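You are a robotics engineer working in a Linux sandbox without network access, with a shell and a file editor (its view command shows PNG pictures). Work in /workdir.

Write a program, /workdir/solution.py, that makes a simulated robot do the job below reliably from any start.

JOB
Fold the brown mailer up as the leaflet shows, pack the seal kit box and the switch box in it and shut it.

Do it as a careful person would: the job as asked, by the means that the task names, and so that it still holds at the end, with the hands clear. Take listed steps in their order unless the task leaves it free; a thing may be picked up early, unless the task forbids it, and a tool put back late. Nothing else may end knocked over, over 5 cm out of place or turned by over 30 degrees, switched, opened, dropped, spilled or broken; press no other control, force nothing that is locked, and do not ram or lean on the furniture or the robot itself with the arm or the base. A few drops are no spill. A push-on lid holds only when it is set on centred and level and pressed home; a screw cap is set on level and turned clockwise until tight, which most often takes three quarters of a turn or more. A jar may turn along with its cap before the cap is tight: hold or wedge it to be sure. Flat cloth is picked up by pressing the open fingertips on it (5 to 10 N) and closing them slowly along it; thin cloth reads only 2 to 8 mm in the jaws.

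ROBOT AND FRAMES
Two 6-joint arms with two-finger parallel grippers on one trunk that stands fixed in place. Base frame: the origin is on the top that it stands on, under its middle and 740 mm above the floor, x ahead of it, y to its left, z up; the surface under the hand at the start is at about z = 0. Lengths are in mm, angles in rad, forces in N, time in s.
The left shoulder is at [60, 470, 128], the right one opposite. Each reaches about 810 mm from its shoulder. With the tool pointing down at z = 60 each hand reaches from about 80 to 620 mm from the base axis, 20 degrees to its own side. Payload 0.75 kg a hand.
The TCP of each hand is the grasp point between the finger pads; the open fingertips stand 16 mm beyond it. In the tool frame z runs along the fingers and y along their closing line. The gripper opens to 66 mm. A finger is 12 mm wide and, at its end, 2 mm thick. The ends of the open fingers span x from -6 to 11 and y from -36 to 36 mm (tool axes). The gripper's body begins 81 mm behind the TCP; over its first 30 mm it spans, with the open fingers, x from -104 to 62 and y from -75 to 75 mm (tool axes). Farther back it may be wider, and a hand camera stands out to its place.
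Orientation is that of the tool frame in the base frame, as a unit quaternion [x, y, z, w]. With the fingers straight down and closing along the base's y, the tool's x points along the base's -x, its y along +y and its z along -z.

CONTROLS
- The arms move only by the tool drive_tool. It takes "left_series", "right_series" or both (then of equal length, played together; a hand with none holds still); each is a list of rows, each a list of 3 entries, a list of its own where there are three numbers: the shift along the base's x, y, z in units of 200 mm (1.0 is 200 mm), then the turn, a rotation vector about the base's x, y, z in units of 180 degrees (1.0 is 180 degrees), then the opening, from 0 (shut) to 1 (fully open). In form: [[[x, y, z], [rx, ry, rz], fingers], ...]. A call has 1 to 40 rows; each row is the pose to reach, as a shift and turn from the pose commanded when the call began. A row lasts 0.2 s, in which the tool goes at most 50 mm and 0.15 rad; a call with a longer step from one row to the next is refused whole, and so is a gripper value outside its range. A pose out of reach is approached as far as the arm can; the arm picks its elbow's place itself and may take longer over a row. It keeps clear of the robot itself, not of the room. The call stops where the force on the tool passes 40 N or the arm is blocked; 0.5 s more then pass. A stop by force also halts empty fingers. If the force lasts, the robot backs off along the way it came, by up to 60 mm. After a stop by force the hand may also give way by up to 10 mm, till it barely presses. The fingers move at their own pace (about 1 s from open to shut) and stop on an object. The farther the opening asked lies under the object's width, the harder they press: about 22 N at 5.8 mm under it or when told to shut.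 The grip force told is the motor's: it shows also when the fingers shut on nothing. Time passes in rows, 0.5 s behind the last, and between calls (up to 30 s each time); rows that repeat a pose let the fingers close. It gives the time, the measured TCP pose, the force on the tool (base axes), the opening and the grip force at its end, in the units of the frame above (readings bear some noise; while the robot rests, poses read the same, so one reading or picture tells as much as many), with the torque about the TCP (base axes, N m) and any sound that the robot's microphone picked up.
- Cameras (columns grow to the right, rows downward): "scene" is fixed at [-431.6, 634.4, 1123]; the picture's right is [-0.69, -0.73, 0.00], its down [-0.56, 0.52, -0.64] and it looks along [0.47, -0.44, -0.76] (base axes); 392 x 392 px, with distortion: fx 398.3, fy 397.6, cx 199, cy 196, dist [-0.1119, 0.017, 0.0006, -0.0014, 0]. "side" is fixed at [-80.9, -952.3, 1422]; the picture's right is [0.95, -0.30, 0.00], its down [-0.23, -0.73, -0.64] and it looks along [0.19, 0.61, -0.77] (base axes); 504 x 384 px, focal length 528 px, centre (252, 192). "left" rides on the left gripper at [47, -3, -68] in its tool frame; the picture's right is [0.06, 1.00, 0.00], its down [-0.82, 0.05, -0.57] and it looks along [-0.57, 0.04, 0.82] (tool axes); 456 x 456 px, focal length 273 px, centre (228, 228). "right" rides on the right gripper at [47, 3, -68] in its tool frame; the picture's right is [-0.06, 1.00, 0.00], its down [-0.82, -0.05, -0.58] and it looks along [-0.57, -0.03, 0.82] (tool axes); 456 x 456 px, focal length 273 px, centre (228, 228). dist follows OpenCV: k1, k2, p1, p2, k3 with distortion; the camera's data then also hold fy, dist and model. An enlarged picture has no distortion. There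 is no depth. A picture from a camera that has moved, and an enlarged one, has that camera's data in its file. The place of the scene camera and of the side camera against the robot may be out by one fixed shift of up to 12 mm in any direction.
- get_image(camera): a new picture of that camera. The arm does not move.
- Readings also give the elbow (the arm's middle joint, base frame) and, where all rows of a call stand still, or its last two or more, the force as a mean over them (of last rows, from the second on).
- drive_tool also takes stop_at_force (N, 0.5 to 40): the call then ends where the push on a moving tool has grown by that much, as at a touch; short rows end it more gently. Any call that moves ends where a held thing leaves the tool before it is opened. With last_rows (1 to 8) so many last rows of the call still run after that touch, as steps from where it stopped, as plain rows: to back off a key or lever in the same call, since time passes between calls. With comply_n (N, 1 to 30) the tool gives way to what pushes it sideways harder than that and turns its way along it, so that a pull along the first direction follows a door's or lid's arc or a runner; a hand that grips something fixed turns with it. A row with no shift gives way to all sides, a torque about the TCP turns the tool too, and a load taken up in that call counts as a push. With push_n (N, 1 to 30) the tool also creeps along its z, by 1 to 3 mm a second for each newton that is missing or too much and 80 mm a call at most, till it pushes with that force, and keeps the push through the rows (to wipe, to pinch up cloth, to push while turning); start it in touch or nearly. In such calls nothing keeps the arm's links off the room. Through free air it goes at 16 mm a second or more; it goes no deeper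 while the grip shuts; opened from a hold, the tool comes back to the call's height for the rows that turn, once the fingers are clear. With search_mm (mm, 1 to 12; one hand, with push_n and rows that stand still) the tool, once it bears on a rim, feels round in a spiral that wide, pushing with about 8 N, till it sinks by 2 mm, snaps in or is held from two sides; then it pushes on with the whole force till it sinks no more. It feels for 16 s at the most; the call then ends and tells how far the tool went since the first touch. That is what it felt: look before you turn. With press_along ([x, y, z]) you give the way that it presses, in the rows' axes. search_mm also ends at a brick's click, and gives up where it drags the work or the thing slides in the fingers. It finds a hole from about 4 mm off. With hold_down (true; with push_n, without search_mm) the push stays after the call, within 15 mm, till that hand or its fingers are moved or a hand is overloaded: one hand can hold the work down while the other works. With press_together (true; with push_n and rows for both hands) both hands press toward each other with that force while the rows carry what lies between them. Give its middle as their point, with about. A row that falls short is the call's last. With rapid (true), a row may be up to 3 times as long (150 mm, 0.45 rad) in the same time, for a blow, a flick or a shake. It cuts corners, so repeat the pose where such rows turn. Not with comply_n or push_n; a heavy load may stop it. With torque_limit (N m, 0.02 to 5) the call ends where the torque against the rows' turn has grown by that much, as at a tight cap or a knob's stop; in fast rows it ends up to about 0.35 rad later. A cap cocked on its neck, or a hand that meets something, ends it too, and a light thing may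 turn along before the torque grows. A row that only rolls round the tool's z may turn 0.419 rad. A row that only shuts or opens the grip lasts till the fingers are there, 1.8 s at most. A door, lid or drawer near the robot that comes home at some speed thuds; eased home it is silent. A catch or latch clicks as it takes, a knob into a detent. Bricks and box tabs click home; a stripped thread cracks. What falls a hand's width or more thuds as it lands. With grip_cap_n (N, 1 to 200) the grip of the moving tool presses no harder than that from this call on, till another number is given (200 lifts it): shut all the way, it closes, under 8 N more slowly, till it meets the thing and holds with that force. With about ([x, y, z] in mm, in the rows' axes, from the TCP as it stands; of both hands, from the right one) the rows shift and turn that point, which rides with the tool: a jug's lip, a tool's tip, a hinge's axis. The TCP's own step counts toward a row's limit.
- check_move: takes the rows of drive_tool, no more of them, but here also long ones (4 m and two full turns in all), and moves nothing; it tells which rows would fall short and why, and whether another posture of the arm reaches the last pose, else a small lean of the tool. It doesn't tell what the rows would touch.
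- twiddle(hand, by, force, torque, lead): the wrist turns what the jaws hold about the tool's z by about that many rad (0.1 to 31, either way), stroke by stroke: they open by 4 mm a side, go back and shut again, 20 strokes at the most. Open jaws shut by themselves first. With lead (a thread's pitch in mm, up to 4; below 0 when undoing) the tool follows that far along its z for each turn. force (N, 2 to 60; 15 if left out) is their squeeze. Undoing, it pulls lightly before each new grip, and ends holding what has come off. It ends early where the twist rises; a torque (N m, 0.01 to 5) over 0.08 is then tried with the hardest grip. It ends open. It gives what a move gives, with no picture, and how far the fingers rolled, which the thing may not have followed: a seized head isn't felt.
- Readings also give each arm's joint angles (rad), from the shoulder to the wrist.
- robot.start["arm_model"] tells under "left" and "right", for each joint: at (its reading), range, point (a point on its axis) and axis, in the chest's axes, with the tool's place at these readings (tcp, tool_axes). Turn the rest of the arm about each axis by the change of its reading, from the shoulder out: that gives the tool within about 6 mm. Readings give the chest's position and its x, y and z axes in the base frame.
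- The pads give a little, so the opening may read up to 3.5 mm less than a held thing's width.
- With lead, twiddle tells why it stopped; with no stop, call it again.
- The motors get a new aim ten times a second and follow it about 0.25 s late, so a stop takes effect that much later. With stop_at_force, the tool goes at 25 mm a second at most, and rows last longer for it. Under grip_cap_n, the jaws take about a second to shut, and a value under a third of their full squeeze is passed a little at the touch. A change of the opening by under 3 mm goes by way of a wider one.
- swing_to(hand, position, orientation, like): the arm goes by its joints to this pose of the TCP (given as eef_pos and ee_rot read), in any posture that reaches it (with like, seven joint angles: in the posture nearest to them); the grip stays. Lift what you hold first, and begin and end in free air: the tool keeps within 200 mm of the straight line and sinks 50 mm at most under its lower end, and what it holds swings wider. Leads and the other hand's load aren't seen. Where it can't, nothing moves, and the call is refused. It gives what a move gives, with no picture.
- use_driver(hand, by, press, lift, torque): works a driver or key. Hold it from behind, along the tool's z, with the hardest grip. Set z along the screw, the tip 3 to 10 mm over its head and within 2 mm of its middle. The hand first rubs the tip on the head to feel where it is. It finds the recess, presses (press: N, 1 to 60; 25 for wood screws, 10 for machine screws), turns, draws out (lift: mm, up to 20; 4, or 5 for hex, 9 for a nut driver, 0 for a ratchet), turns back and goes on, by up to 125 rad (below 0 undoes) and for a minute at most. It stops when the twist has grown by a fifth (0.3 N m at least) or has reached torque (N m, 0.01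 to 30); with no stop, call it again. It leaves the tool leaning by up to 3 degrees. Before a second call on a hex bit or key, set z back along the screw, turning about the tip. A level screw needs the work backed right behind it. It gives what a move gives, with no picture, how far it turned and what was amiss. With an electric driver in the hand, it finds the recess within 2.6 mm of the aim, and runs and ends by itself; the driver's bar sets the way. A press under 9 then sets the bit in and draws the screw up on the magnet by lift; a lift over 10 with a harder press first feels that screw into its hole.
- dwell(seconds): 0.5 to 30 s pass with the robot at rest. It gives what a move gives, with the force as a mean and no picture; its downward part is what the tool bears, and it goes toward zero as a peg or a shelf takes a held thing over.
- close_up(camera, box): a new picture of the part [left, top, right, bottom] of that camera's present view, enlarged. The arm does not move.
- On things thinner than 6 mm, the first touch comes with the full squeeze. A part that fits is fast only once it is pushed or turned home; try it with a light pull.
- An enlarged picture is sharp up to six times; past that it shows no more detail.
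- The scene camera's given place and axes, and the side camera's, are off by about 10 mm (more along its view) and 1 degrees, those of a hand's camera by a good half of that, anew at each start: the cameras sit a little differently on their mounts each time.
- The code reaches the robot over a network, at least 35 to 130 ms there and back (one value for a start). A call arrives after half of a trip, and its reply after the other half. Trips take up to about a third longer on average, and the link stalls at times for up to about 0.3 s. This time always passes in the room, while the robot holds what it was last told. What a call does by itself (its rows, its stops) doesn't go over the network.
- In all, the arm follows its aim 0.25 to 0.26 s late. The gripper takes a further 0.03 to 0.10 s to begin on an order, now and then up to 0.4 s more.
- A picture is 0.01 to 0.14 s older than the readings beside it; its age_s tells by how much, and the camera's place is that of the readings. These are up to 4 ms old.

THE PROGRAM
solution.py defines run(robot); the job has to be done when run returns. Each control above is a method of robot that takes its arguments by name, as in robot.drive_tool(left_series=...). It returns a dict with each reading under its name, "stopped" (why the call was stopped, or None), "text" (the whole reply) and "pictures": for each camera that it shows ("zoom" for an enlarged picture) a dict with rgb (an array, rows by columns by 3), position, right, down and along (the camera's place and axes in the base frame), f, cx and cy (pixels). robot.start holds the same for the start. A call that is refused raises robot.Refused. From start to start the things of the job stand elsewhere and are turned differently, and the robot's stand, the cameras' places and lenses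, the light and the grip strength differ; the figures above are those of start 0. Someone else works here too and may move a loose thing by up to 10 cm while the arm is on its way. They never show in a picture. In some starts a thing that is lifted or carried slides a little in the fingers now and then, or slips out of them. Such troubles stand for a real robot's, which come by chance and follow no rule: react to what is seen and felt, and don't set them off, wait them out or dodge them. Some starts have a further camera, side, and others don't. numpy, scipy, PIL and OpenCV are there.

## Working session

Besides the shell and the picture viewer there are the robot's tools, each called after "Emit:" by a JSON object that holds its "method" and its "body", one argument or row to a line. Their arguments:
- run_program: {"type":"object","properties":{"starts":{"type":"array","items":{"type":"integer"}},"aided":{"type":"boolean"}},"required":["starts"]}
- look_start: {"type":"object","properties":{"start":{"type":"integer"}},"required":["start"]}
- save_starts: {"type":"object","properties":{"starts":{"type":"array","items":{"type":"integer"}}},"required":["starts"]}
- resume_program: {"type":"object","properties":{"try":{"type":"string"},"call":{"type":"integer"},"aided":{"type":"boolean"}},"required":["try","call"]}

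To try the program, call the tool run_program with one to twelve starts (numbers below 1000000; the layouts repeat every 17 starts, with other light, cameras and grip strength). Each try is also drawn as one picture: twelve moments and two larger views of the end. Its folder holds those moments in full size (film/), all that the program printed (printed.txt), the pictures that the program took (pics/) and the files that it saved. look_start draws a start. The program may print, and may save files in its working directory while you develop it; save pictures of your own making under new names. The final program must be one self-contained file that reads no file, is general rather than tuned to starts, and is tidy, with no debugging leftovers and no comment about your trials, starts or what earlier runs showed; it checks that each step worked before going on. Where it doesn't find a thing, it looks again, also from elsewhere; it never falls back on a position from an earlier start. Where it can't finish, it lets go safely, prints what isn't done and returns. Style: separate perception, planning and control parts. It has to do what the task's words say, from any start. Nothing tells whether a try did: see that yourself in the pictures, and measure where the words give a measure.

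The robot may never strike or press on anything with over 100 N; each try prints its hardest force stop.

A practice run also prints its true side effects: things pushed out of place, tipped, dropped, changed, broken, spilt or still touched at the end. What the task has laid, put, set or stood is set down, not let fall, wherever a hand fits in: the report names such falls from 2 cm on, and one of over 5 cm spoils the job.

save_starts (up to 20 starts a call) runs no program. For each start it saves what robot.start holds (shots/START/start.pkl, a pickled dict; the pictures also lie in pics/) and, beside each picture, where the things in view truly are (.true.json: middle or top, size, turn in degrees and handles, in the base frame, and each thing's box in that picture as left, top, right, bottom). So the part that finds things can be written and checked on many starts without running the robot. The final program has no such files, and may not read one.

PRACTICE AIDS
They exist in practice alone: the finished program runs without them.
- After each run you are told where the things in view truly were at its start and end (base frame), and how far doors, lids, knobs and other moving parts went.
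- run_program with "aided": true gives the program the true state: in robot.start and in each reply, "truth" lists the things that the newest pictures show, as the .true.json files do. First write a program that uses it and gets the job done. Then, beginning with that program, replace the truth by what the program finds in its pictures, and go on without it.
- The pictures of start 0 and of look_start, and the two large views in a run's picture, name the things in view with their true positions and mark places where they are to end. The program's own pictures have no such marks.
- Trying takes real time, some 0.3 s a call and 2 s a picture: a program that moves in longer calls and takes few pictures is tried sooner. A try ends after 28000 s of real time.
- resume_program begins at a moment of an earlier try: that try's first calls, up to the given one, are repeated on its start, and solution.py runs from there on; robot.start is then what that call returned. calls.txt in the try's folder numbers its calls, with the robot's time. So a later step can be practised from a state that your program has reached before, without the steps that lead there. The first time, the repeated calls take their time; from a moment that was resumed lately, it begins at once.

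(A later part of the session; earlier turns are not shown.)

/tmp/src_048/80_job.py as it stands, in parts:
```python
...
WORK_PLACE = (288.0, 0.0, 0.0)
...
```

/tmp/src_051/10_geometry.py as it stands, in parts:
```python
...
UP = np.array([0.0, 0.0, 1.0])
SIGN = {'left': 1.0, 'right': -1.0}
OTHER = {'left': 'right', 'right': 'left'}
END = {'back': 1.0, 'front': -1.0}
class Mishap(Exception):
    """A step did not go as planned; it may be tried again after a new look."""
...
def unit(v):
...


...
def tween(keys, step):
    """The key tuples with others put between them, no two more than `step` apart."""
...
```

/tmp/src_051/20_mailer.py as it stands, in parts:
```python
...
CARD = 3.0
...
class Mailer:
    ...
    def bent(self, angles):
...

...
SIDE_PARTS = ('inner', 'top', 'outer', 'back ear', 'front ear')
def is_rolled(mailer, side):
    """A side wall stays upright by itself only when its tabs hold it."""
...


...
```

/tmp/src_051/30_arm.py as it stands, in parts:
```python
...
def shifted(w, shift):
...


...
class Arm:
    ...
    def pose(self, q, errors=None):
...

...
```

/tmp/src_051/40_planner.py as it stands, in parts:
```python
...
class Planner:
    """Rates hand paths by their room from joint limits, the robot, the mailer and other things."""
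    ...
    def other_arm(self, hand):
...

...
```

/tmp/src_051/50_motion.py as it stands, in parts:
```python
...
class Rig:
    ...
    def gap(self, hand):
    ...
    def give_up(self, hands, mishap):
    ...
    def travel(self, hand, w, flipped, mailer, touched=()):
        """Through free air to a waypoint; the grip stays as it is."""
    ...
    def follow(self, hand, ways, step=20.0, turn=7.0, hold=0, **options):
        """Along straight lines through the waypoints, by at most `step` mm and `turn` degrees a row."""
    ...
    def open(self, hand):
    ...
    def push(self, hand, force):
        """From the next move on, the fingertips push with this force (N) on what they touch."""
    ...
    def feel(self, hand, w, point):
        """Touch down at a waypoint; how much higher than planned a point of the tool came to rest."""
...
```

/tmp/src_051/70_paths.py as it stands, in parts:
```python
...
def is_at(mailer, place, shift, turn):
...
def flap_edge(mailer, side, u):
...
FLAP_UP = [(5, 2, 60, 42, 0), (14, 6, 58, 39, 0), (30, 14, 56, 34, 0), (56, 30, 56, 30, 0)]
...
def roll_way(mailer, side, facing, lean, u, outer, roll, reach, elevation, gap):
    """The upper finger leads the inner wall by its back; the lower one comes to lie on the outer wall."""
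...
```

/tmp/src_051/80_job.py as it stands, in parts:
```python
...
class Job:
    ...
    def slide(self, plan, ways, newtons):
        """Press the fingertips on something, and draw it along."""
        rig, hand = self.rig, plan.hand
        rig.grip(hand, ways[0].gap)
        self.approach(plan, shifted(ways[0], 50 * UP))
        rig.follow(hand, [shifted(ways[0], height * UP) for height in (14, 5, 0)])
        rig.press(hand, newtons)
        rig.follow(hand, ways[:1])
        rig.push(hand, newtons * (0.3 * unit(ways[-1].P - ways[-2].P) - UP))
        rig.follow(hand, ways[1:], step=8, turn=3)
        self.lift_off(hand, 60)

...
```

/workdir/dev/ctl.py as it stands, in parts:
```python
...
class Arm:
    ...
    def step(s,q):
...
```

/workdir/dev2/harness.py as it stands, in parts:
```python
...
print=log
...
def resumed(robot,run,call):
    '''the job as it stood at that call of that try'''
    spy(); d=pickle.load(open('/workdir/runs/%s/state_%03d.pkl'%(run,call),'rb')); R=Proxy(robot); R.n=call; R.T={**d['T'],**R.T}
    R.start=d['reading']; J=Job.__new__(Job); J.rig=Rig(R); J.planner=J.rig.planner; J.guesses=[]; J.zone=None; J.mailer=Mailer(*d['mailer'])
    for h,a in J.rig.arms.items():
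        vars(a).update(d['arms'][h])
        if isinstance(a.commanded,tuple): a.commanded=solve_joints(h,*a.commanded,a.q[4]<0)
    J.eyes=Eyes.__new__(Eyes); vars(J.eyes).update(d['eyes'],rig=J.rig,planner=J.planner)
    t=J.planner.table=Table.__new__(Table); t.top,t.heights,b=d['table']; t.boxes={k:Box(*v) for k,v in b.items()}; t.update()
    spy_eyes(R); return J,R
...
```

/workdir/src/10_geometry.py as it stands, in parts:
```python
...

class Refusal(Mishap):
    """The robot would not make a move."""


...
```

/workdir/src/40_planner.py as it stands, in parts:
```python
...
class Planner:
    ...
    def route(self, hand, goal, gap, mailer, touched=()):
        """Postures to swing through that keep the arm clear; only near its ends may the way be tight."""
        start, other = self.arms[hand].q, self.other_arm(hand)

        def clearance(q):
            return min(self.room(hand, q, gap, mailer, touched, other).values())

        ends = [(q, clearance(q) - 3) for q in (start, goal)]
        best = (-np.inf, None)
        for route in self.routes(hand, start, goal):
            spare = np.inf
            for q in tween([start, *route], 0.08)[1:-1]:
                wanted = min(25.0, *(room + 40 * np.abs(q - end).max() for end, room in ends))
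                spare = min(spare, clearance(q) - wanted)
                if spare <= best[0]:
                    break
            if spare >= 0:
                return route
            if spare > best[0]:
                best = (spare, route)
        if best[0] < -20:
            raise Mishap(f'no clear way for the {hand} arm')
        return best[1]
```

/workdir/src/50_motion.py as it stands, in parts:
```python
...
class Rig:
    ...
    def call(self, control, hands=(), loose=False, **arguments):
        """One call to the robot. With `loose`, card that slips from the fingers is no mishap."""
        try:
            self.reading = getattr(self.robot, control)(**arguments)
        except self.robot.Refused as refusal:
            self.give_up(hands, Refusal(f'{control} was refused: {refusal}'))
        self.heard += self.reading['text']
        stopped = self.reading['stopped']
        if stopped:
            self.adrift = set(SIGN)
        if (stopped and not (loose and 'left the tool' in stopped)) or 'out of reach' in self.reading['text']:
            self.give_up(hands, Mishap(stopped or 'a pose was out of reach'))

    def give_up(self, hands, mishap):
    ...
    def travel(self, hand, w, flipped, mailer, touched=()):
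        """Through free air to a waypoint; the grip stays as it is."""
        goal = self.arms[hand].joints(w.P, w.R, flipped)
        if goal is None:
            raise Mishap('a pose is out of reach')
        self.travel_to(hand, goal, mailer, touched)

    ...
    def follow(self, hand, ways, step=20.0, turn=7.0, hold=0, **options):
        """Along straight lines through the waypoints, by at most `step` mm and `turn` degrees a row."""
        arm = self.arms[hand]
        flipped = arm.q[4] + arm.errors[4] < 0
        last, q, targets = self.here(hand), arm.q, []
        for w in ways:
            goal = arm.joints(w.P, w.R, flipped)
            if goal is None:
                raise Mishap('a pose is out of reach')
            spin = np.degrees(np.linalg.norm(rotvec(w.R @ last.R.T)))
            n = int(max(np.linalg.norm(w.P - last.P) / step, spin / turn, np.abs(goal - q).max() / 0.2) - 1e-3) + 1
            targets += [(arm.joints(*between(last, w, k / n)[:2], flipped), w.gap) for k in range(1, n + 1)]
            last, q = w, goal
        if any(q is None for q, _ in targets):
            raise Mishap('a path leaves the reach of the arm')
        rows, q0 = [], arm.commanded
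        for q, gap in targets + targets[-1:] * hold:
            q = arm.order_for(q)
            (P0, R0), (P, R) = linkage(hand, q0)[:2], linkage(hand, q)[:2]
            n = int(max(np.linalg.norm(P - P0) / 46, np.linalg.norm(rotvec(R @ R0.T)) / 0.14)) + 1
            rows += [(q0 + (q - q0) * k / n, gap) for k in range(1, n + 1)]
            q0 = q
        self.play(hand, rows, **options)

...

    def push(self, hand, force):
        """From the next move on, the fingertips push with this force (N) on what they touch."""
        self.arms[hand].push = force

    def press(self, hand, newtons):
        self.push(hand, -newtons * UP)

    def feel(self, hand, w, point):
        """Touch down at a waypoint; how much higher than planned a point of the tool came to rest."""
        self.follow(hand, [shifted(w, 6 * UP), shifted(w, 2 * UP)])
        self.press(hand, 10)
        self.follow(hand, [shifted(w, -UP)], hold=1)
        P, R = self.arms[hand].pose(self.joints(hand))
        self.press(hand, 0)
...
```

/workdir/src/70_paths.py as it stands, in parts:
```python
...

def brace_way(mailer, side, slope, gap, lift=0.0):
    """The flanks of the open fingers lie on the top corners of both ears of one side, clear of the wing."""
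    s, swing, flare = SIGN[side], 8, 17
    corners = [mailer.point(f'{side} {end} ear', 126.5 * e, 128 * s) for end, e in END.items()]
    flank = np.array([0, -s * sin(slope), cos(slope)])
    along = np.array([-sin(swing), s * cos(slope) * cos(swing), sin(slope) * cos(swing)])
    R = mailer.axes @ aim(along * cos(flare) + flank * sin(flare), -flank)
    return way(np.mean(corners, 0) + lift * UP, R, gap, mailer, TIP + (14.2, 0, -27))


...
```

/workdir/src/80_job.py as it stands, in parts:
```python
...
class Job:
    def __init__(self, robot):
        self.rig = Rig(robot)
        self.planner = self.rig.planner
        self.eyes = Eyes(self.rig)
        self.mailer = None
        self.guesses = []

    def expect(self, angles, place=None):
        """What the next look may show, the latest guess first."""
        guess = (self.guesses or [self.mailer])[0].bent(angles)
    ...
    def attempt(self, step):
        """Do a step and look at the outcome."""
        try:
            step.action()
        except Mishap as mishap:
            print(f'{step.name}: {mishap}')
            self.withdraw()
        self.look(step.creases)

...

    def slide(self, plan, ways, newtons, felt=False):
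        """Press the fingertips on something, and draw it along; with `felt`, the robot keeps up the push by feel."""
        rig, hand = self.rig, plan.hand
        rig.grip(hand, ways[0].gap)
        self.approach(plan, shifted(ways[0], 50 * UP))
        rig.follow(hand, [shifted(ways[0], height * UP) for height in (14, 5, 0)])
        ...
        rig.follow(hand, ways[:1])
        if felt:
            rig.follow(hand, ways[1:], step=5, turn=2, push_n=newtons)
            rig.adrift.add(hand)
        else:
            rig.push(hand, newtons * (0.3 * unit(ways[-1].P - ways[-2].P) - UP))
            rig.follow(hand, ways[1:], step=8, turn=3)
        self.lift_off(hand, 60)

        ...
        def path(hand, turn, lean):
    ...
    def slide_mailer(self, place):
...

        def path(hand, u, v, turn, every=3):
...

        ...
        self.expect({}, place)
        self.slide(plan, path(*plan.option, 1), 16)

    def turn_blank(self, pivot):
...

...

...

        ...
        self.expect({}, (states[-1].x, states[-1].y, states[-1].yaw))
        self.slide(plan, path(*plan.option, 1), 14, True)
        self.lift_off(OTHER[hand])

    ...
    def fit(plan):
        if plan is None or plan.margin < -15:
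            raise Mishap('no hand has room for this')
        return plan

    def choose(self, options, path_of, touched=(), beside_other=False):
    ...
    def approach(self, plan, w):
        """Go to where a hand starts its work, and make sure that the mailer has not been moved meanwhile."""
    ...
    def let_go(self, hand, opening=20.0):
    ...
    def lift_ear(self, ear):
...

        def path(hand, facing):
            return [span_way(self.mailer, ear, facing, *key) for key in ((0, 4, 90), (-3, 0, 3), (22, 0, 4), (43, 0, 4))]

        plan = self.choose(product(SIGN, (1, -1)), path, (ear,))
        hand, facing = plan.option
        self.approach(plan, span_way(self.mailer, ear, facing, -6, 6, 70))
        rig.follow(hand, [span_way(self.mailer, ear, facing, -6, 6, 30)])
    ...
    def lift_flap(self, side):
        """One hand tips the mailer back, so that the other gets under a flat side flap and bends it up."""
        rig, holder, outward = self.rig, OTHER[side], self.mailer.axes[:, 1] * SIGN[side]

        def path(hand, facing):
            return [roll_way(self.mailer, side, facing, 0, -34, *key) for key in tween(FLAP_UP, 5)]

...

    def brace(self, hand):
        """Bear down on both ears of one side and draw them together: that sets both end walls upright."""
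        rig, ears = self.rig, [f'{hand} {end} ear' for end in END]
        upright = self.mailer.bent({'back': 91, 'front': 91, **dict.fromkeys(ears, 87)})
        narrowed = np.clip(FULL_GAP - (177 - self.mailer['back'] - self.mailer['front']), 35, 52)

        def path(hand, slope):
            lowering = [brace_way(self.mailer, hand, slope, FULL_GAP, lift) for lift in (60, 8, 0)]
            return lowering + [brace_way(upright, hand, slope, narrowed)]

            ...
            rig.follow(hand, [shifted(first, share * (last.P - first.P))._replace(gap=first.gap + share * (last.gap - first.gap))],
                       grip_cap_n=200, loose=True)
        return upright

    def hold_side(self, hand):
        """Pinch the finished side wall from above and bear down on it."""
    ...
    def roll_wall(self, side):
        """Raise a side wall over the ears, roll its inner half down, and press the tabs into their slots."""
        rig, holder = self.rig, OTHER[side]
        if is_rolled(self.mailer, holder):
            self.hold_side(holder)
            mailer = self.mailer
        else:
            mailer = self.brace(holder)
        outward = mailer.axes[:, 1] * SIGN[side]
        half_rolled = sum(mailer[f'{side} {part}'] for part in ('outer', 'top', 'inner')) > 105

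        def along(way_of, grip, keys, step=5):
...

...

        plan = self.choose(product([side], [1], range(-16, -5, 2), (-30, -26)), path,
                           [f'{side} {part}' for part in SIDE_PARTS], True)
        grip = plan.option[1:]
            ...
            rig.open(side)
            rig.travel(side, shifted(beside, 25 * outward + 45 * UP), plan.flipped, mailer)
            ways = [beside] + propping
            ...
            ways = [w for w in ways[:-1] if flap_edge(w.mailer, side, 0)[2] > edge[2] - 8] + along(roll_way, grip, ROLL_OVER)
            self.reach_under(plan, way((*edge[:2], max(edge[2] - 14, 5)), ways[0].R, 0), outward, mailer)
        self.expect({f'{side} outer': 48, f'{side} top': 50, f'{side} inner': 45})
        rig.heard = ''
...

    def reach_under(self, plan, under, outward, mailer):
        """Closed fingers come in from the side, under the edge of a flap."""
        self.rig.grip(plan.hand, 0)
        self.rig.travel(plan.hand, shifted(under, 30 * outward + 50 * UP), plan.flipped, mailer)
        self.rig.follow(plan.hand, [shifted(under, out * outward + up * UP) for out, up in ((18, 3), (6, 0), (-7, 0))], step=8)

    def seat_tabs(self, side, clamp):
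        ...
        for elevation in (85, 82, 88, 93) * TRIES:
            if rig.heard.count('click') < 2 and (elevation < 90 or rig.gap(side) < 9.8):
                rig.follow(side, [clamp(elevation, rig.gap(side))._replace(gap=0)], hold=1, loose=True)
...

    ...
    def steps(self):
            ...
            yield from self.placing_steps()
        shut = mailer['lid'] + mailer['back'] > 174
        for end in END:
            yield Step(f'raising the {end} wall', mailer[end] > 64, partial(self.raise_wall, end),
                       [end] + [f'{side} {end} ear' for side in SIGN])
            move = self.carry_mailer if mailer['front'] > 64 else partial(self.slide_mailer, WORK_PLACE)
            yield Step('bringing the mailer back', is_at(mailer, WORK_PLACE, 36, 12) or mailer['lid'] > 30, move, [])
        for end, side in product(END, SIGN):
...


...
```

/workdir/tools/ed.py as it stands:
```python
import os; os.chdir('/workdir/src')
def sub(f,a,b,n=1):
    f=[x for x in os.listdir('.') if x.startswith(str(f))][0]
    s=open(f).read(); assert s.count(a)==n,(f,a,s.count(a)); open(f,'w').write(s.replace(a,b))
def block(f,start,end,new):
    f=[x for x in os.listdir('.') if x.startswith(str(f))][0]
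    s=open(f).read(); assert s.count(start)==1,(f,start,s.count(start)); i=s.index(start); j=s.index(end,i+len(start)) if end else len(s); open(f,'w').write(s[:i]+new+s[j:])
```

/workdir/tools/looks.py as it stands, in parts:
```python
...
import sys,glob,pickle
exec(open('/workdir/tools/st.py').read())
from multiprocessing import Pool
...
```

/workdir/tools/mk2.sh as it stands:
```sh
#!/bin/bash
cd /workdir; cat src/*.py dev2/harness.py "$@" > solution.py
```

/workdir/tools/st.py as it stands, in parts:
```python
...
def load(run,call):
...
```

```bash
cd /workdir; grep -nE '^####|plan|look|tabs' runs/052_start40/log.txt | sed -n '/lifting the left flap/,/packing/p' | cut -c1-230; awk '$1>=464 && $1<=468 || $1>=513 && $1<=518' runs/052_start40/log.txt | cut -c1-150; cat tools/st.py; grep -nE '^(46[4-9]|51[3-8])\b' runs/052_start40/calls.txt | cut -c1-250
```

```text
324:#### lifting the left flap at call 398
325:  plan ('left', -1)  12 {'shoulder': 12} 0.1s
329:  plan ('right', 15, 1)  25 {} 0.0s
349:  look M(272,-6,-5) ba=74 fr=83 lbe=76 lfe=85 lo=31 rbe=77 rfe=82 | d(-2.1,3.5,0.6)  share 0.93 1.2s
350:#### lifting the right flap at call 426
351:  plan ('right', -1)  -7 {'shoulder': -7} 0.1s
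355:  plan ('left', 15, -1)  24 {} 0.0s
375:  look M(272,-5,-5) ba=74 fr=82 lbe=76 lfe=85 lo=32 rbe=77 rfe=84 ro=32 | d(-2.0,3.1,0.7)  share 0.90 1.3s
376:#### rolling the left wall at call 454
377:  plan ('right', 7) flip -12 {'right inner': -11, 'right top': -2, 'right wing': 2, 'right outer': 4} 0.1s
386:  plan ('left', 1, -8, -30) flip -1 {'joints': 2, 'lid': 7, 'left wing': 7, 'front': 14} 0.8s
412:the tabs of the left wall did not click
423:  look M(272,-4,-6) ba=83 li=-3 tu=-6 fr=86 lw=3 lbe=76 lfe=86 lo=21 li=3 rbe=77 rfe=79 ro=22 | d(-2.1,3.4,0.8) tu=-6/-0 lw=3/-0 rfe=79/75 share 0.82 2.4s
424:#### rolling the left wall at call 503
425:  plan ('right', 10) flip -1 {'right wing': 0, 'right inner': 12, 'right top': 12, 'front': 14, 'right outer': 14} 0.1s
434:  plan ('left', 1, -8, -30) flip -0 {'joints': 2, 'left wing': 8, 'lid': 10, 'front': 14} 1.0s
461:the tabs of the left wall did not click
473:  look M(271,-0,-6) ba=84 fr=85 lbe=75 lfe=86 lo=19 li=3 rbe=78 rfe=77 ro=22 | d(-2.5,3.1,0.8)  share 0.88 1.7s
474:#### rolling the left wall at call 554
475:  plan ('right', 7) flip -2 {'right wing': 0, 'right inner': 9, 'right top': 9, 'right outer': 10, 'front': 14} 0.0s
484:  plan ('left', 1, -8, -30) flip -1 {'joints': 2, 'left wing': 8, 'lid': 8, 'front': 14} 0.5s
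511:the tabs of the left wall did not click
523:  look M(274,2,-7) ba=84 fr=85 lbe=76 lfe=85 lo=12 li=3 rbe=77 rfe=79 ro=22 | d(-2.5,3.2,0.8)  share 0.89 1.7s
524:#### rolling the left wall at call 605
525:  plan ('right', 7) flip -2 {'right wing': 0, 'right inner': 9, 'right top': 9, 'right outer': 11, 'front': 14} 0.0s
534:  plan ('left', 1, -8, -30) flip -1 {'joints': 2, 'left wing': 8, 'lid': 8, 'front': 14} 0.5s
573:  look M(272,2,-7) ba=90 fr=88 lbe=89 lfe=89 lo=89 lt=90 li=89 rbe=78 rfe=80 ro=21 ri=-2 | d(-2.9,3.3,0.8) lt=90/85 li=89/94 share 0.92 2.7s
574:#### rolling the right wall at call 657
575:  plan ('left', 1, 8)  15 {} 0.1s
580:  plan ('right', 1, -10, -30) flip -7 {'shoulder': -4, 'joints': 1, 'right wing': 7, 'lid': 8, 'wrist': 10} 0.5s
617:  look M(270,3,-7) ba=87 li=-2 fr=86 lbe=89 lfe=89 lo=89 lt=90 li=89 rbe=89 rfe=90 ro=89 rt=90 ri=90 | d(-3.0,3.3,0.7) lt=90/86 li=89/93 rt=90/80 ri=90/99 share 0.93 2.0s
618:#### packing the seal kit box at call 703
464 771s dr r e4/1 F[ 1 -2 16] g44.4/0 M(274,-8,-5) ba=88 fr=88 ro=28
465 774s dr l e8/1 F[ 1 -3 2] g0.2/25 M(274,-8,-5) 
466 776s sw l e1/0 F[ 4 -3 2] g0.2/25 M(274,-8,-5) 
467 779s sw l e1/0 F[ 3 -2 -1] g0.2/25 M(274,-8,-5) lo=24
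468 782s dr l e2/0 F[-3 7 4] g0.2/25 M(275,-17,-5) lo=8 lt=16 li=20 rbe=92 rfe=93
513 854s dr r e4/2 F[-3 -4 13] g52.2/0 M(274,-7,-7) ro=15
514 858s dr l e2/0 F[-2 2 -2] g0.0/26 M(274,-7,-7) 
515 860s sw l e1/0 F[ 3 -3 3] g0.0/26 M(274,-7,-7) 
516 863s sw l e1/0 F[ 4 -1 1] g0.0/26 M(274,-7,-7) 
517 864s sw l e1/1 F[0 1 2] g0.0/26 M(274,-7,-7) lo=11
518 866s dr l e1/0 F[-3 1 1] g0.0/26 M(274,-7,-6) 
# offline: J=load('049_start26',456) gives the job at that state with a kinematic fake robot; ALL[0]=n prints the n best options of each plan
import sys,os,glob
src=''.join(open(f).read() for f in sorted(glob.glob('/workdir/src/*.py')))+open('/workdir/dev2/harness.py').read()
exec(src); os.makedirs('/tmp/st',exist_ok=True); os.chdir('/tmp/st')
import builtins; log=print=builtins.print
_d=open('/workdir/tools/dry2.py').read(); exec(_d[_d.index('class Fake'):_d.index('R_=Fake()')])
sys.path.insert(0,'/workdir/tools'); from mont import mont as _mont
ALL=[0]; _choose=Planner.choose
def _all(s,options,path_of,touched=(),beside_other=False):
    options=list(options); rows=[]
    if ALL[0]:
        for o in options:
            for f in (False,True):
                W=s.margins(o[0],path_of(*o),f,touched,s.other_arm(o[0]) if beside_other else None); rows.append((s.soft_least(W),o,f,W))
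        for m,o,f,W in sorted(rows,key=lambda r:-r[0])[:ALL[0]]: print('    %.0f'%m,str(o).replace('np.float64','')[:110],'flip' if f else '',{k:int(v) for k,v in sorted(W.items(),key=lambda t:t[1]) if v<12})
    return _choose(s,options,path_of,touched,beside_other)
Planner.choose=_all
def load(run,call):
    global spy,spy_eyes
    spy=lambda:None; spy_eyes=lambda R:None
    d=pickle.load(open('/workdir/runs/%s/state_%03d.pkl'%(run,call),'rb'))
    F=Fake.__new__(Fake); F.start=dict(d['reading'],dry=True,truth=[]); F.q={h:np.array(F.start[h+'_joint angles'])[[0,1,3,4,5,6]] for h in SIGN}; F.gap={h:66. for h in SIGN}; F.t=0; F.frames={}
    J,R=resumed(F,run,call); F.job=J; J.fake=F; J.T=d['T']
    Eyes.has_moved=lambda s,m:False; Eyes.hand_view=lambda s,h:None
    return J
def views_of(d):
    return [View(dict(rgb=cv2.imdecode(v['png'],1),f=v['f'],cx=v['c'][0],cy=v['c'][1]),v['position'],v['axes']) for v in d['views']]
def tried(f,*a):
    try: f(*a)
    except Mishap as e: print('MISHAP',e)
464:464 770.8 s drive_tool
465:465 773.8 s drive_tool
466:466 775.8 s swing_to
467:467 778.7 s swing_to
468:468 781.5 s drive_tool
469:469 786.7 s drive_tool
513:513 854.3 s drive_tool
514:514 857.5 s drive_tool
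515:515 859.7 s swing_to
516:516 862.6 s swing_to
517:517 863.7 s swing_to
518:518 866.5 s drive_tool
```

```bash
cd /workdir; cat > /tmp/a.py <<'E'
exec(open('/workdir/tools/st.py').read())
route=Planner.route
def r2(s,hand,goal,gap,mailer,touched=()):
    r=route(s,hand,goal,gap,mailer,touched); other=s.other_arm(hand); a=s.arms[hand]
    print('route',hand,len(r)); 
    if hand=='left':
      for leg,(q0,q1) in enumerate(zip([a.q]+r,r)):
        print(' leg',np.round(q0,2).tolist(),np.round(q1,2).tolist())
        for q in tween([q0,q1],0.2):
            room=s.room(hand,q,gap,mailer,touched,other); k=min(room,key=room.get)
            if room[k]<45: print('   ',np.round(q,2).tolist(),a.pose(q)[0].round(),k,round(room[k]))
    return r
Planner.route=r2
for c in (454,503):
    J=load('052_start40',c); J.fake.thick=1
    try: J.roll_wall('left')
    except Exception as e: print(repr(e))
E
OMP_NUM_THREADS=1 python3 /tmp/a.py 2>&1 | cut -c1-170
```

```text
route right 2
route left 1
 leg [0.9, -0.05, 1.29, 0.14, 1.69, -0.47] [0.22, -0.23, 2.51, -1.95, -1.13, -0.57]
    [0.58, -0.13, 1.86, -0.84, 0.38, -0.52] [502. 249. 304.] things 36
    [0.54, -0.14, 1.94, -0.98, 0.19, -0.52] [503. 247. 296.] things 31
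    [0.49, -0.15, 2.02, -1.12, -0.0, -0.53] [495. 241. 282.] things 32
    [0.45, -0.17, 2.1, -1.26, -0.19, -0.54] [478. 235. 260.] things 38
    [0.36, -0.19, 2.27, -1.53, -0.56, -0.55] [415. 229. 202.] shoulder 43
    [0.31, -0.2, 2.35, -1.67, -0.75, -0.55] [371. 233. 170.] shoulder 35
    [0.26, -0.21, 2.43, -1.81, -0.94, -0.56] [318. 243. 142.] shoulder 27
    [0.22, -0.23, 2.51, -1.95, -1.13, -0.57] [261. 258. 120.] shoulder 17
route right 2
route left 2
 leg [0.96, 0.04, 1.19, 0.13, 1.71, -0.42] [0.18, -0.4, 2.26, -1.98, -1.12, -0.64]
    [0.18, -0.4, 2.26, -1.98, -1.12, -0.64] [321. 259. 237.] shoulder 44
 leg [0.18, -0.4, 2.26, -1.98, -1.12, -0.64] [0.18, -0.15, 2.51, -1.98, -1.12, -0.64]
    [0.18, -0.4, 2.26, -1.98, -1.12, -0.64] [321. 259. 237.] shoulder 44
    [0.18, -0.28, 2.39, -1.98, -1.12, -0.64] [303. 263. 162.] shoulder 31
    [0.18, -0.15, 2.51, -1.98, -1.12, -0.64] [267. 270.  99.] shoulder 19
```

```bash
cd /workdir; awk '$1>=454 && $1<=625' runs/052_start40/log.txt | grep -E 'lo=|sw l' | cut -c1-130 | head -60; for r in runs/052_start{34,38,39,43,44,45,47,50}; do echo $r; sed -n '/rolling the left/,/packing/p' $r/log.txt | grep -E 'sw (l|r).*(lo|ro)=' | cut -c1-120; done
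```

```text
466 776s sw l e1/0 F[ 4 -3 2] g0.2/25 M(274,-8,-5) 
467 779s sw l e1/0 F[ 3 -2 -1] g0.2/25 M(274,-8,-5) lo=24
468 782s dr l e2/0 F[-3 7 4] g0.2/25 M(275,-17,-5) lo=8 lt=16 li=20 rbe=92 rfe=93
470 790s dr l e2/0 F[-1 4 0] g65.7/0 M(275,-17,-5) lo=18
492 825s dr r e4/0 F[ 0 0 -2] g45.0/0 M(279,-8,-6) lo=20 ro=21
493 828s sw l e2/1 F[-2 3 -3] g65.2/0 M(274,-7,-7) ba=84 fr=85
494 829s sw l e2/0 F[-3 4 -5] g65.2/0 M(274,-7,-7) 
515 860s sw l e1/0 F[ 3 -3 3] g0.0/26 M(274,-7,-7) 
516 863s sw l e1/0 F[ 4 -1 1] g0.0/26 M(274,-7,-7) 
517 864s sw l e1/1 F[0 1 2] g0.0/26 M(274,-7,-7) lo=11
522 882s dr l e3/1 F[-3 8 2] g1.8/33 M(275,-10,-5) lfe=93 lo=8 rw=1 rbe=91
542 909s dr r e4/0 F[ 0 0 -3] g52.1/0 M(279,-4,-6) lo=18 rbe=78 ro=21
543 911s sw l e2/1 F[ 1 -1 -2] g65.6/0 M(273,-3,-6) ba=84 fr=85
544 914s sw l e2/0 F[-2 4 -3] g65.6/0 M(273,-3,-6) 
545 915s sw l e2/0 F[-2 3 -4] g65.6/0 M(273,-3,-6) 
566 944s sw l e2/0 F[ 4 -4 2] g0.1/17 M(274,-3,-6) 
567 947s sw l e1/0 F[ 4 -1 0] g0.1/17 M(274,-3,-6) 
568 948s sw l e0/1 F[ 1 -2 1] g0.1/18 M(274,-3,-6) lo=11
569 951s dr l e5/1 F[-4 13 5] g0.1/18 M(276,-9,-6) ba=92 lo=0 lt=11 li=17 rbe=97 rfe=88 ro=21
571 960s dr l e1/1 F[-2 3 0] g66.1/0 M(277,-9,-6) lo=2 lt=1
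593 993s dr r e4/0 F[ 1 0 -3] g52.2/0 M(282,-2,-7) lo=10 rbe=78 ro=21
594 995s sw l e2/0 F[ 2 1 -2] g65.4/0 M(276,-2,-7) ba=84 fr=85
595 997s sw l e1/0 F[-2 3 -2] g65.4/0 M(276,-2,-7) 
596 999s sw l e2/0 F[-2 5 -4] g65.4/0 M(276,-2,-7) 
617 1027s sw l e2/0 F[ 3 -3 2] g0.1/26 M(276,-1,-7) 
618 1030s sw l e2/0 F[4 0 0] g0.1/26 M(276,-1,-7) 
619 1031s sw l e0/1 F[1 0 1] g0.1/26 M(276,-1,-7) 
620 1034s dr l e3/0 F[-5 6 2] g0.1/25 M(276,-1,-7) lo=8 lt=4 li=7
621 1038s dr l e86/22 F[-1 2 -2] g0.1/26 M(276,-2,-7) fr=88 lo=60 lt=10 li=13
622 1043s dr l e7/2 F[-2 3 3] g66.0/0 M(276,-2,-7) lbe=90 lfe=90 lo=89 lt=51 li=22
624 1048s dr l e5/2 F[ 2 -4 1] g27.1/0 M(276,-3,-7) lo=90 lt=99 li=58 NOTE ['stopped in row 17 (left hand): the held thing left th
runs/052_start34
runs/052_start38
504 794s sw l e1/0 F[ 4 -2 -2] g0.0/19 M(274,-8,-1) lo=25
runs/052_start39
runs/052_start43
465 750s sw l e0/0 F[ 4 -2 -1] g0.0/17 M(281,4,-0) lo=28
runs/052_start44
runs/052_start45
514 851s sw l e1/0 F[ 4 -2 -2] g0.0/23 M(282,2,-0) lo=28
runs/052_start47
486 787s sw l e1/1 F[ 3 -2 -1] g0.2/24 M(279,-4,-2) lo=26
runs/052_start50
487 772s sw l e0/1 F[ 4 -1 -1] g0.1/18 M(281,1,0) lo=26
```

```bash
cd /workdir; for r in runs/052_start{34,38,39,40,43,44,45,47,50} runs/050_start*; do echo -n "$r "; grep -A1 '#### lifting' $r/log.txt | grep plan | cut -c8-60 | sed 's/ [0-9.]*s$//' | tr '\n' '|'; echo; done; grep -B8 -A3 'meet the robot' runs/052_start38/log.txt | cut -c1-330; for r in runs/052_start{34,38,39,43,44,45,47,50}; do sed -n '/rolling the left/,/packing/p' $r/log.txt | grep -E ' dr [lr] .* g[0-9.]+/(2[89]|3[0-9]|4[0-9])' | grep -oE ' g[0-9.]+' | tr '\n' ' '; echo; done
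```

```text
runs/052_start34 ('left', -1)  9 {'shoulder': 9}|('right', -1)  -3 {'things': -1, 'shoulder': 3}|
runs/052_start38 ('left', -1)  6 {'shoulder': 6}|('right', 1)  -2 {'shoulder': 1, 'things': 2}|('right', -1)  -2 {'things': 0, 'shoulder': 2}|
runs/052_start39 ('left', -1)  1 {'shoulder': 0}|('right', -1)  7 {'shoulder': 7}|
runs/052_start40 ('left', -1)  12 {'shoulder': 12}|('right', -1)  -7 {'shoulder': -7}|
runs/052_start43 ('left', -1)  9 {'shoulder': 9}|('right', -1) flip 2 {'shoulder': 2}|
runs/052_start44 ('left', -1) flip 3 {'shoulder': 3}|('right', -1)  5 {'shoulder': 5}|
runs/052_start45 ('left', -1)  6 {'shoulder': 6}|('right', -1) flip 4 {'shoulder': 4}|
runs/052_start47 ('left', -1)  10 {'shoulder': 10}|('right', -1)  -5 {'shoulder': -1, 'things': -1}|
runs/052_start50 ('left', -1)  6 {'shoulder': 5}|('right', -1)  -3 {'things': -1, 'shoulder': 3}|
runs/050_start34 ('left', -1)  4 {'shoulder': 4}|('right', -1)  -3 {'things': -1, 'shoulder': 5}|
runs/050_start39 
runs/050_start40 
runs/050_start43 ('left', -1) flip 16 {}|('right', -1)  -4 {'shoulder': -2, 'things': 2}|('right', -1)  2 {'things': 2, 'shoulder': 9}|
runs/050_start44 ('left', -1)  1 {'shoulder': 0}|('right', -1)  7 {'shoulder': 7}|('right', -1)  7 {'shoulder': 7}|
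runs/050_start45 
runs/050_start46 ('left', -1)  4 {'shoulder': 3}|('right', 1)  -2 {'things': -1, 'shoulder': 7}|('right', -1)  -2 {'things': -1, 'shoulder': 10}|('right', -1)  -2 {'things': -1, 'shoulder': 11}|('right', -1)  -1 {'things': 0, 'shoulder': 8}|
runs/050_start47 ('left', -1)  9 {'shoulder': 9}|('right', -1)  -5 {'things': -1, 'shoulder': 0}|
runs/050_start48 
runs/050_start49 ('left', -1)  8 {'shoulder': 8}|('right', -1)  3 {'shoulder': 3}|
443 704s sw r e2/1 F[ 0 -1 -4] g19.9/0 M(276,-13,-2) 
444 706s dr r e4/1 F[ 0 -1 -3] g65.8/0 M(276,-13,-2) 
445 708s dw M(276,-13,-2) 
  look M(281,-7,-1) ba=76 fr=81 lbe=76 lfe=84 lo=31 rbe=76 rfe=82 | d(4.9,5.6,0.8)  share 0.89 1.1s
#### lifting the right flap at call 448
  plan ('right', 1)  -2 {'shoulder': 1, 'things': 2} 0.1s
449 711s dr r e6/1 F[2 0 0] g0.2/18 M(276,-13,-2) 
450 714s sw r e1/0 F[ 4 1 -1] g0.2/18 M(276,-13,-2) 
451 715s dr r e0/0 F[2 1 2] g0.2/18 M(276,-13,-2)  MISHAP a pose was out of reach NOTE ["right hand out of reach, approached as far as the arm can: row 3 (row 3: the arm would meet the robot's body; short by 7.0 mm and 0.0 rad)"]
lifting the right flap: a pose was out of reach
452 716s sw r e0/0 F[ 1 0 -1] g0.2/18 M(276,-13,-2) 
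453 718s dr r e1/0 F[ 0 0 -2] g15.9/0 M(276,-13,-2) 
 g22.0  g8.9  g10.3  g8.5  g8.5  g8.5  g8.5  g22.2  g10.8  g10.7 

 g21.6  g12.3  g10.2  g8.4  g8.4  g21.1  g14.2  g10.4 


 g21.6  g14.2  g10.4  g8.4  g8.4  g8.6  g8.6  g22.3  g14.3  g10.5 
 g22.6  g16.2  g11.4  g9.0  g10.3  g8.4  g8.8  g8.8  g22.3  g14.9  g10.3  g8.3  g8.3 
```

```bash
cd /workdir; grep -hE "plan \('(left|right)', 1, -[0-9]+, -(30|26)\)" runs/05*/log.txt | grep -c 'other arm'; cat > /tmp/e.py <<'E'
exec(open('/workdir/tools/ed.py').read())
sub(80,"""    def slide(self, plan, ways, newtons, felt=False):
        \"\"\"Press the fingertips on something, and draw it along; with `felt`, the robot keeps up the push by feel.\"\"\"""","""    def slide(self, plan, ways, newtons):
        \"\"\"Press the fingertips on something, and draw it along.\"\"\"""")
sub(80,"""        if felt:
            rig.follow(hand, ways[1:], step=5, turn=2, push_n=newtons)
            rig.adrift.add(hand)
        else:
            rig.push(hand, newtons * (0.3 * unit(ways[-1].P - ways[-2].P) - UP))
            rig.follow(hand, ways[1:], step=8, turn=3)
""","""        rig.drag(hand, ways[1:], newtons)
""")
sub(80,"self.slide(plan, path(*plan.option, 1), 14, True)","self.slide(plan, path(*plan.option, 1), 14)")
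sub(80,"self.slide(plan, path(*plan.option, 1), 16)","self.slide(plan, path(*plan.option, 1), 14)")
sub(50,"""    def push(self, hand, force):
        \"\"\"From the next move on, the fingertips push with this force (N) on what they touch.\"\"\"
        self.arms[hand].push = force

    def press(self, hand, newtons):
        self.push(hand, -newtons * UP)
""","""    def press(self, hand, newtons):
        \"\"\"From the next move on, the fingertips bear down with this force on what they touch.\"\"\"
        self.arms[hand].push = -newtons * UP

    def drag(self, hand, ways, newtons):
        \"\"\"Follow waypoints while the robot keeps the fingertips pressed down by feel.\"\"\"
        self.follow(hand, ways, step=5, turn=2, push_n=newtons, press_along=(-UP).tolist())
        self.adrift.add(hand)
""")
# flap lifting: one facing
sub(80,"""        def path(hand, facing):
            return [roll_way(self.mailer, side, facing, 0, -34, *key) for key in tween(FLAP_UP, 5)]

        plan = self.choose(product([side], (1, -1)), path, [f'{side} inner'])
        ways, edge = path(*plan.option), flap_edge(self.mailer, side, -34)
""","""        ways, edge = [roll_way(self.mailer, side, -1, 0, -34, *key) for key in tween(FLAP_UP, 5)], flap_edge(self.mailer, side, -34)
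        plan = self.choose([(side,)], lambda hand: ways, [f'{side} inner'])
""")
sub(80,"outward = self.rig, OTHER[side], self.mailer.axes[:, 1] * SIGN[side]\n\n","outward = self.rig, OTHER[side], self.mailer.axes[:, 1] * SIGN[side]\n")
# roll: the working hand first
sub(80,"""        upright = self.mailer.bent({'back': 91, 'front': 91, **dict.fromkeys(ears, 87)})
""","")
sub(80,"brace_way(upright, hand, slope, narrowed)","brace_way(braced(self.mailer, hand), hand, slope, narrowed)")
sub(80,"""loose=True)
        return upright
""","""loose=True)
""")
sub(70,"""def brace_way(""","""def braced(mailer, side):
    \"\"\"The mailer with its end walls held upright by the ears of one side.\"\"\"
    return mailer.bent({'back': 91, 'front': 91, **{f'{side} {end} ear': 87 for end in END}})


def brace_way(""")
sub(80,"""        if is_rolled(self.mailer, holder):
            self.hold_side(holder)
            mailer = self.mailer
        else:
            mailer = self.brace(holder)
        outward""","""        is_second = is_rolled(self.mailer, holder)
        mailer = self.mailer if is_second else braced(self.mailer, holder)
        outward""")
sub(80,"""(-30, -26)), path,
                           [f'{side} {part}' for part in SIDE_PARTS], True)""","""(-30, -26)), path, [f'{side} {part}' for part in SIDE_PARTS])""")
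sub(80,"rig.travel(side, shifted(beside, 25 * outward + 45 * UP), plan.flipped, mailer)","self.approach(plan, shifted(beside, 25 * outward + 45 * UP))")
sub(80,"ways[0].R, 0), outward, mailer)\n","""ways[0].R, 0), outward)
        (self.hold_side if is_second else self.brace)(holder)
""")
sub(80,"""        if is_rolled(self.mailer, holder):
            self.let_go(holder, 30)""","""        if is_second:
            self.let_go(holder, 30)""")
sub(80,"def reach_under(self, plan, under, outward, mailer):","def reach_under(self, plan, under, outward):")
sub(80,"self.rig.travel(plan.hand, shifted(under, 30 * outward + 50 * UP), plan.flipped, mailer)","self.approach(plan, shifted(under, 30 * outward + 50 * UP))")
sub(80,"""            if rig.heard.count('click') < 2 and (elevation""","""            if rig.heard.count('click') < 2 and rig.gap(side) > 2 * CARD and (elevation""")
# cramped
sub(10,'''class Refusal(Mishap):''','''class Cramped(Mishap):
    """A hand has no room, or no reach, for what it is to do."""


class Refusal(Mishap):''')
sub(80,"raise Mishap('no hand has room for this')","raise Cramped('no hand has room for this')")
sub(50,"raise Mishap('a pose is out of reach')","raise Cramped('a pose is out of reach')",2)
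sub(50,"raise Mishap('a path leaves the reach of the arm')","raise Cramped('a path leaves the reach of the arm')")
sub(40,"raise Mishap(f'no clear way for the {hand} arm')","raise Cramped(f'no clear way for the {hand} arm')")
sub(50,"""        if (stopped and not (loose and 'left the tool' in stopped)) or 'out of reach' in self.reading['text']:
            self.give_up(hands, Mishap(stopped or 'a pose was out of reach'))
""","""        if stopped and not (loose and 'left the tool' in stopped):
            self.give_up(hands, Mishap(stopped))
        if 'out of reach' in self.reading['text']:
            self.give_up(hands, Cramped('a pose was out of reach'))
""")
sub(80,"""        self.guesses = []

    def expect""","""        self.guesses = []
        self.cramped = False

    def expect""")
sub(80,"""        try:
            step.action()
        except Mishap as mishap:
            print(f'{step.name}: {mishap}')
""","""        self.cramped = False
        try:
            step.action()
        except Mishap as mishap:
            print(f'{step.name}: {mishap}')
            self.cramped = isinstance(mishap, Cramped)
""")
sub(80,"""        shut = mailer['lid'] + mailer['back'] > 174
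""","""        shut = mailer['lid'] + mailer['back'] > 174
        in_place = is_at(mailer, WORK_PLACE, *((10, 3) if self.cramped else (36, 12))) or mailer['lid'] > 30
""")
sub(80,"is_at(mailer, WORK_PLACE, 36, 12) or mailer['lid'] > 30, move","in_place, move")
E
python3 /tmp/e.py; sed -i 's/J.guesses=\[\]; J.zone=None/J.guesses=[]; J.cramped=False/' dev2/harness.py; grep -n "\.push(" src/*.py; sed -n '/def roll_wall/,/def level_top/p' src/80_job.py; cat tools/dryall.sh
```

```text
0
    def roll_wall(self, side):
        """Raise a side wall over the ears, roll its inner half down, and press the tabs into their slots."""
        rig, holder = self.rig, OTHER[side]
        is_second = is_rolled(self.mailer, holder)
        mailer = self.mailer if is_second else braced(self.mailer, holder)
        outward = mailer.axes[:, 1] * SIGN[side]
        half_rolled = sum(mailer[f'{side} {part}'] for part in ('outer', 'top', 'inner')) > 105

        def along(way_of, grip, keys, step=5):
            return [way_of(mailer, side, *grip, *key) for key in tween(keys, step)]

        def path(hand, *grip):
            rising = (propping_way, grip, PROPPING) if half_rolled else (roll_way, grip, ROLL_UP + ROLL_OVER[1:])
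            rocked = clamp_way(side_wall_state(mailer, side, 90, 180), side, *grip, 93, 45, 9)
            return along(*rising, 70) + along(roll_down_way, grip, ROLL_DOWN, 70) + [rocked]

        plan = self.choose(product([side], [1], range(-16, -5, 2), (-30, -26)), path, [f'{side} {part}' for part in SIDE_PARTS])
        grip = plan.option[1:]
        propping, closing = along(propping_way, grip, PROPPING), along(roll_down_way, grip, ROLL_DOWN)
        beside = shifted(propping[0], 25 * outward + 5 * UP)
        if half_rolled:
            rig.open(side)
            self.approach(plan, shifted(beside, 25 * outward + 45 * UP))
            ways = [beside] + propping
        else:
            edge = flap_edge(mailer, side, grip[2])
            ways = along(roll_way, grip, ROLL_UP)
            ways = [w for w in ways[:-1] if flap_edge(w.mailer, side, 0)[2] > edge[2] - 8] + along(roll_way, grip, ROLL_OVER)
            self.reach_under(plan, way((*edge[:2], max(edge[2] - 14, 5)), ways[0].R, 0), outward)
        (self.hold_side if is_second else self.brace)(holder)
        self.expect({f'{side} outer': 48, f'{side} top': 50, f'{side} inner': 45})
        rig.heard = ''
        rig.follow(side, ways, step=10, loose=True)
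        rig.follow(side, closing, loose=True)
        if self.seat_tabs(side, lambda elevation, gap: clamp_way(mailer, side, *grip, elevation, 45, gap)):
            self.expect({'back': 89, 'front': 89, **{f'{side} {part}': 90 for part in SIDE_PARTS}})
            self.level_top(side, outward)
        else:
            print(f'the tabs of the {side} wall did not click')
            rig.follow(side, closing[::-1] + propping[::-1] + [beside, shifted(beside, 25 * outward + 45 * UP)], loose=True)
        rig.press(holder, 0)
        if is_second:
            self.let_go(holder, 30)
        else:
            self.lift_off(holder, 60)

    def reach_under(self, plan, under, outward):
        """Closed fingers come in from the side, under the edge of a flap."""
        self.rig.grip(plan.hand, 0)
        self.approach(plan, shifted(under, 30 * outward + 50 * UP))
        self.rig.follow(plan.hand, [shifted(under, out * outward + up * UP) for out, up in ((18, 3), (6, 0), (-7, 0))], step=8)

    def seat_tabs(self, side, clamp):
        """Rock the squeezing fingers so that the tabs ride over the floor; whether they click into their slots."""
        rig = self.rig
        rig.grip(side, 0)
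        for elevation in (85, 82, 88, 93) * TRIES:
            if rig.heard.count('click') < 2 and rig.gap(side) > 2 * CARD and (elevation < 90 or rig.gap(side) < 9.8):
                rig.follow(side, [clamp(elevation, rig.gap(side))._replace(gap=0)], hold=1, loose=True)
        rig.follow(side, [clamp(88, rig.gap(side))._replace(gap=24)], hold=1, loose=True)
        return 'click' in rig.heard

    def level_top(self, side, outward):
#!/bin/bash
# dry run of all layouts: only trouble and tight plans
cd /workdir; for s in ${@:-$(seq 0 16)}; do echo $s; done | xargs -P2 -I{} sh -c 'python tools/dry2.py {} > /tmp/dry_{}.txt 2>&1'
for s in ${@:-$(seq 0 16)}; do echo "== $s: $(grep -cE '^####' /tmp/dry/$s/log.txt) steps"; awk '/^####/{h=$0; if(/clear|slid/)print "  "$0} /^  plan/{if(match($0,/ -[0-9]+ \{/)){m=substr($0,RSTART+1,RLENGTH-3)+0; if(m<-8&&!(h~/rolling the left/&&m>-13)) print "  "substr(h,6,24) substr($0,1,170)}} !/^####|^  plan|^[0-9]/{print "  "substr($0,1,160)}' /tmp/dry/$s/log.txt | head -${N:-7}; done
```

```bash
cd /workdir; tools/mk2.sh dev2/x3.py; cat dev2/x3.py; OMP_NUM_THREADS=1 timeout 560 tools/dryall.sh 0 6 14 12
```

```text
def run(robot):
    staged(robot)
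== 0: 19 steps
  #### clearing the switch box away at call 44
  #### clearing the seal kit box away at call 55
  clearing the seal kit bo  plan ('left', 0)  -100 {'reach': -100} 0.0s
  #### sliding the blank into reach at call 76
  DONE
== 6: 17 steps
  #### clearing the switch box away at call 45
  DONE
== 14: 19 steps
  #### clearing the seal kit box away at call 48
  packing the switch box a  plan ('left', 0)  -45 {'shoulder': -44} 0.0s
  DONE
== 12: 18 steps
  #### clearing the switch box away at call 43
  #### sliding the blank into reach at call 54
  packing the seal kit box  plan ('right', 0)  -38 {'joints': -38} 0.0s
  DONE
```

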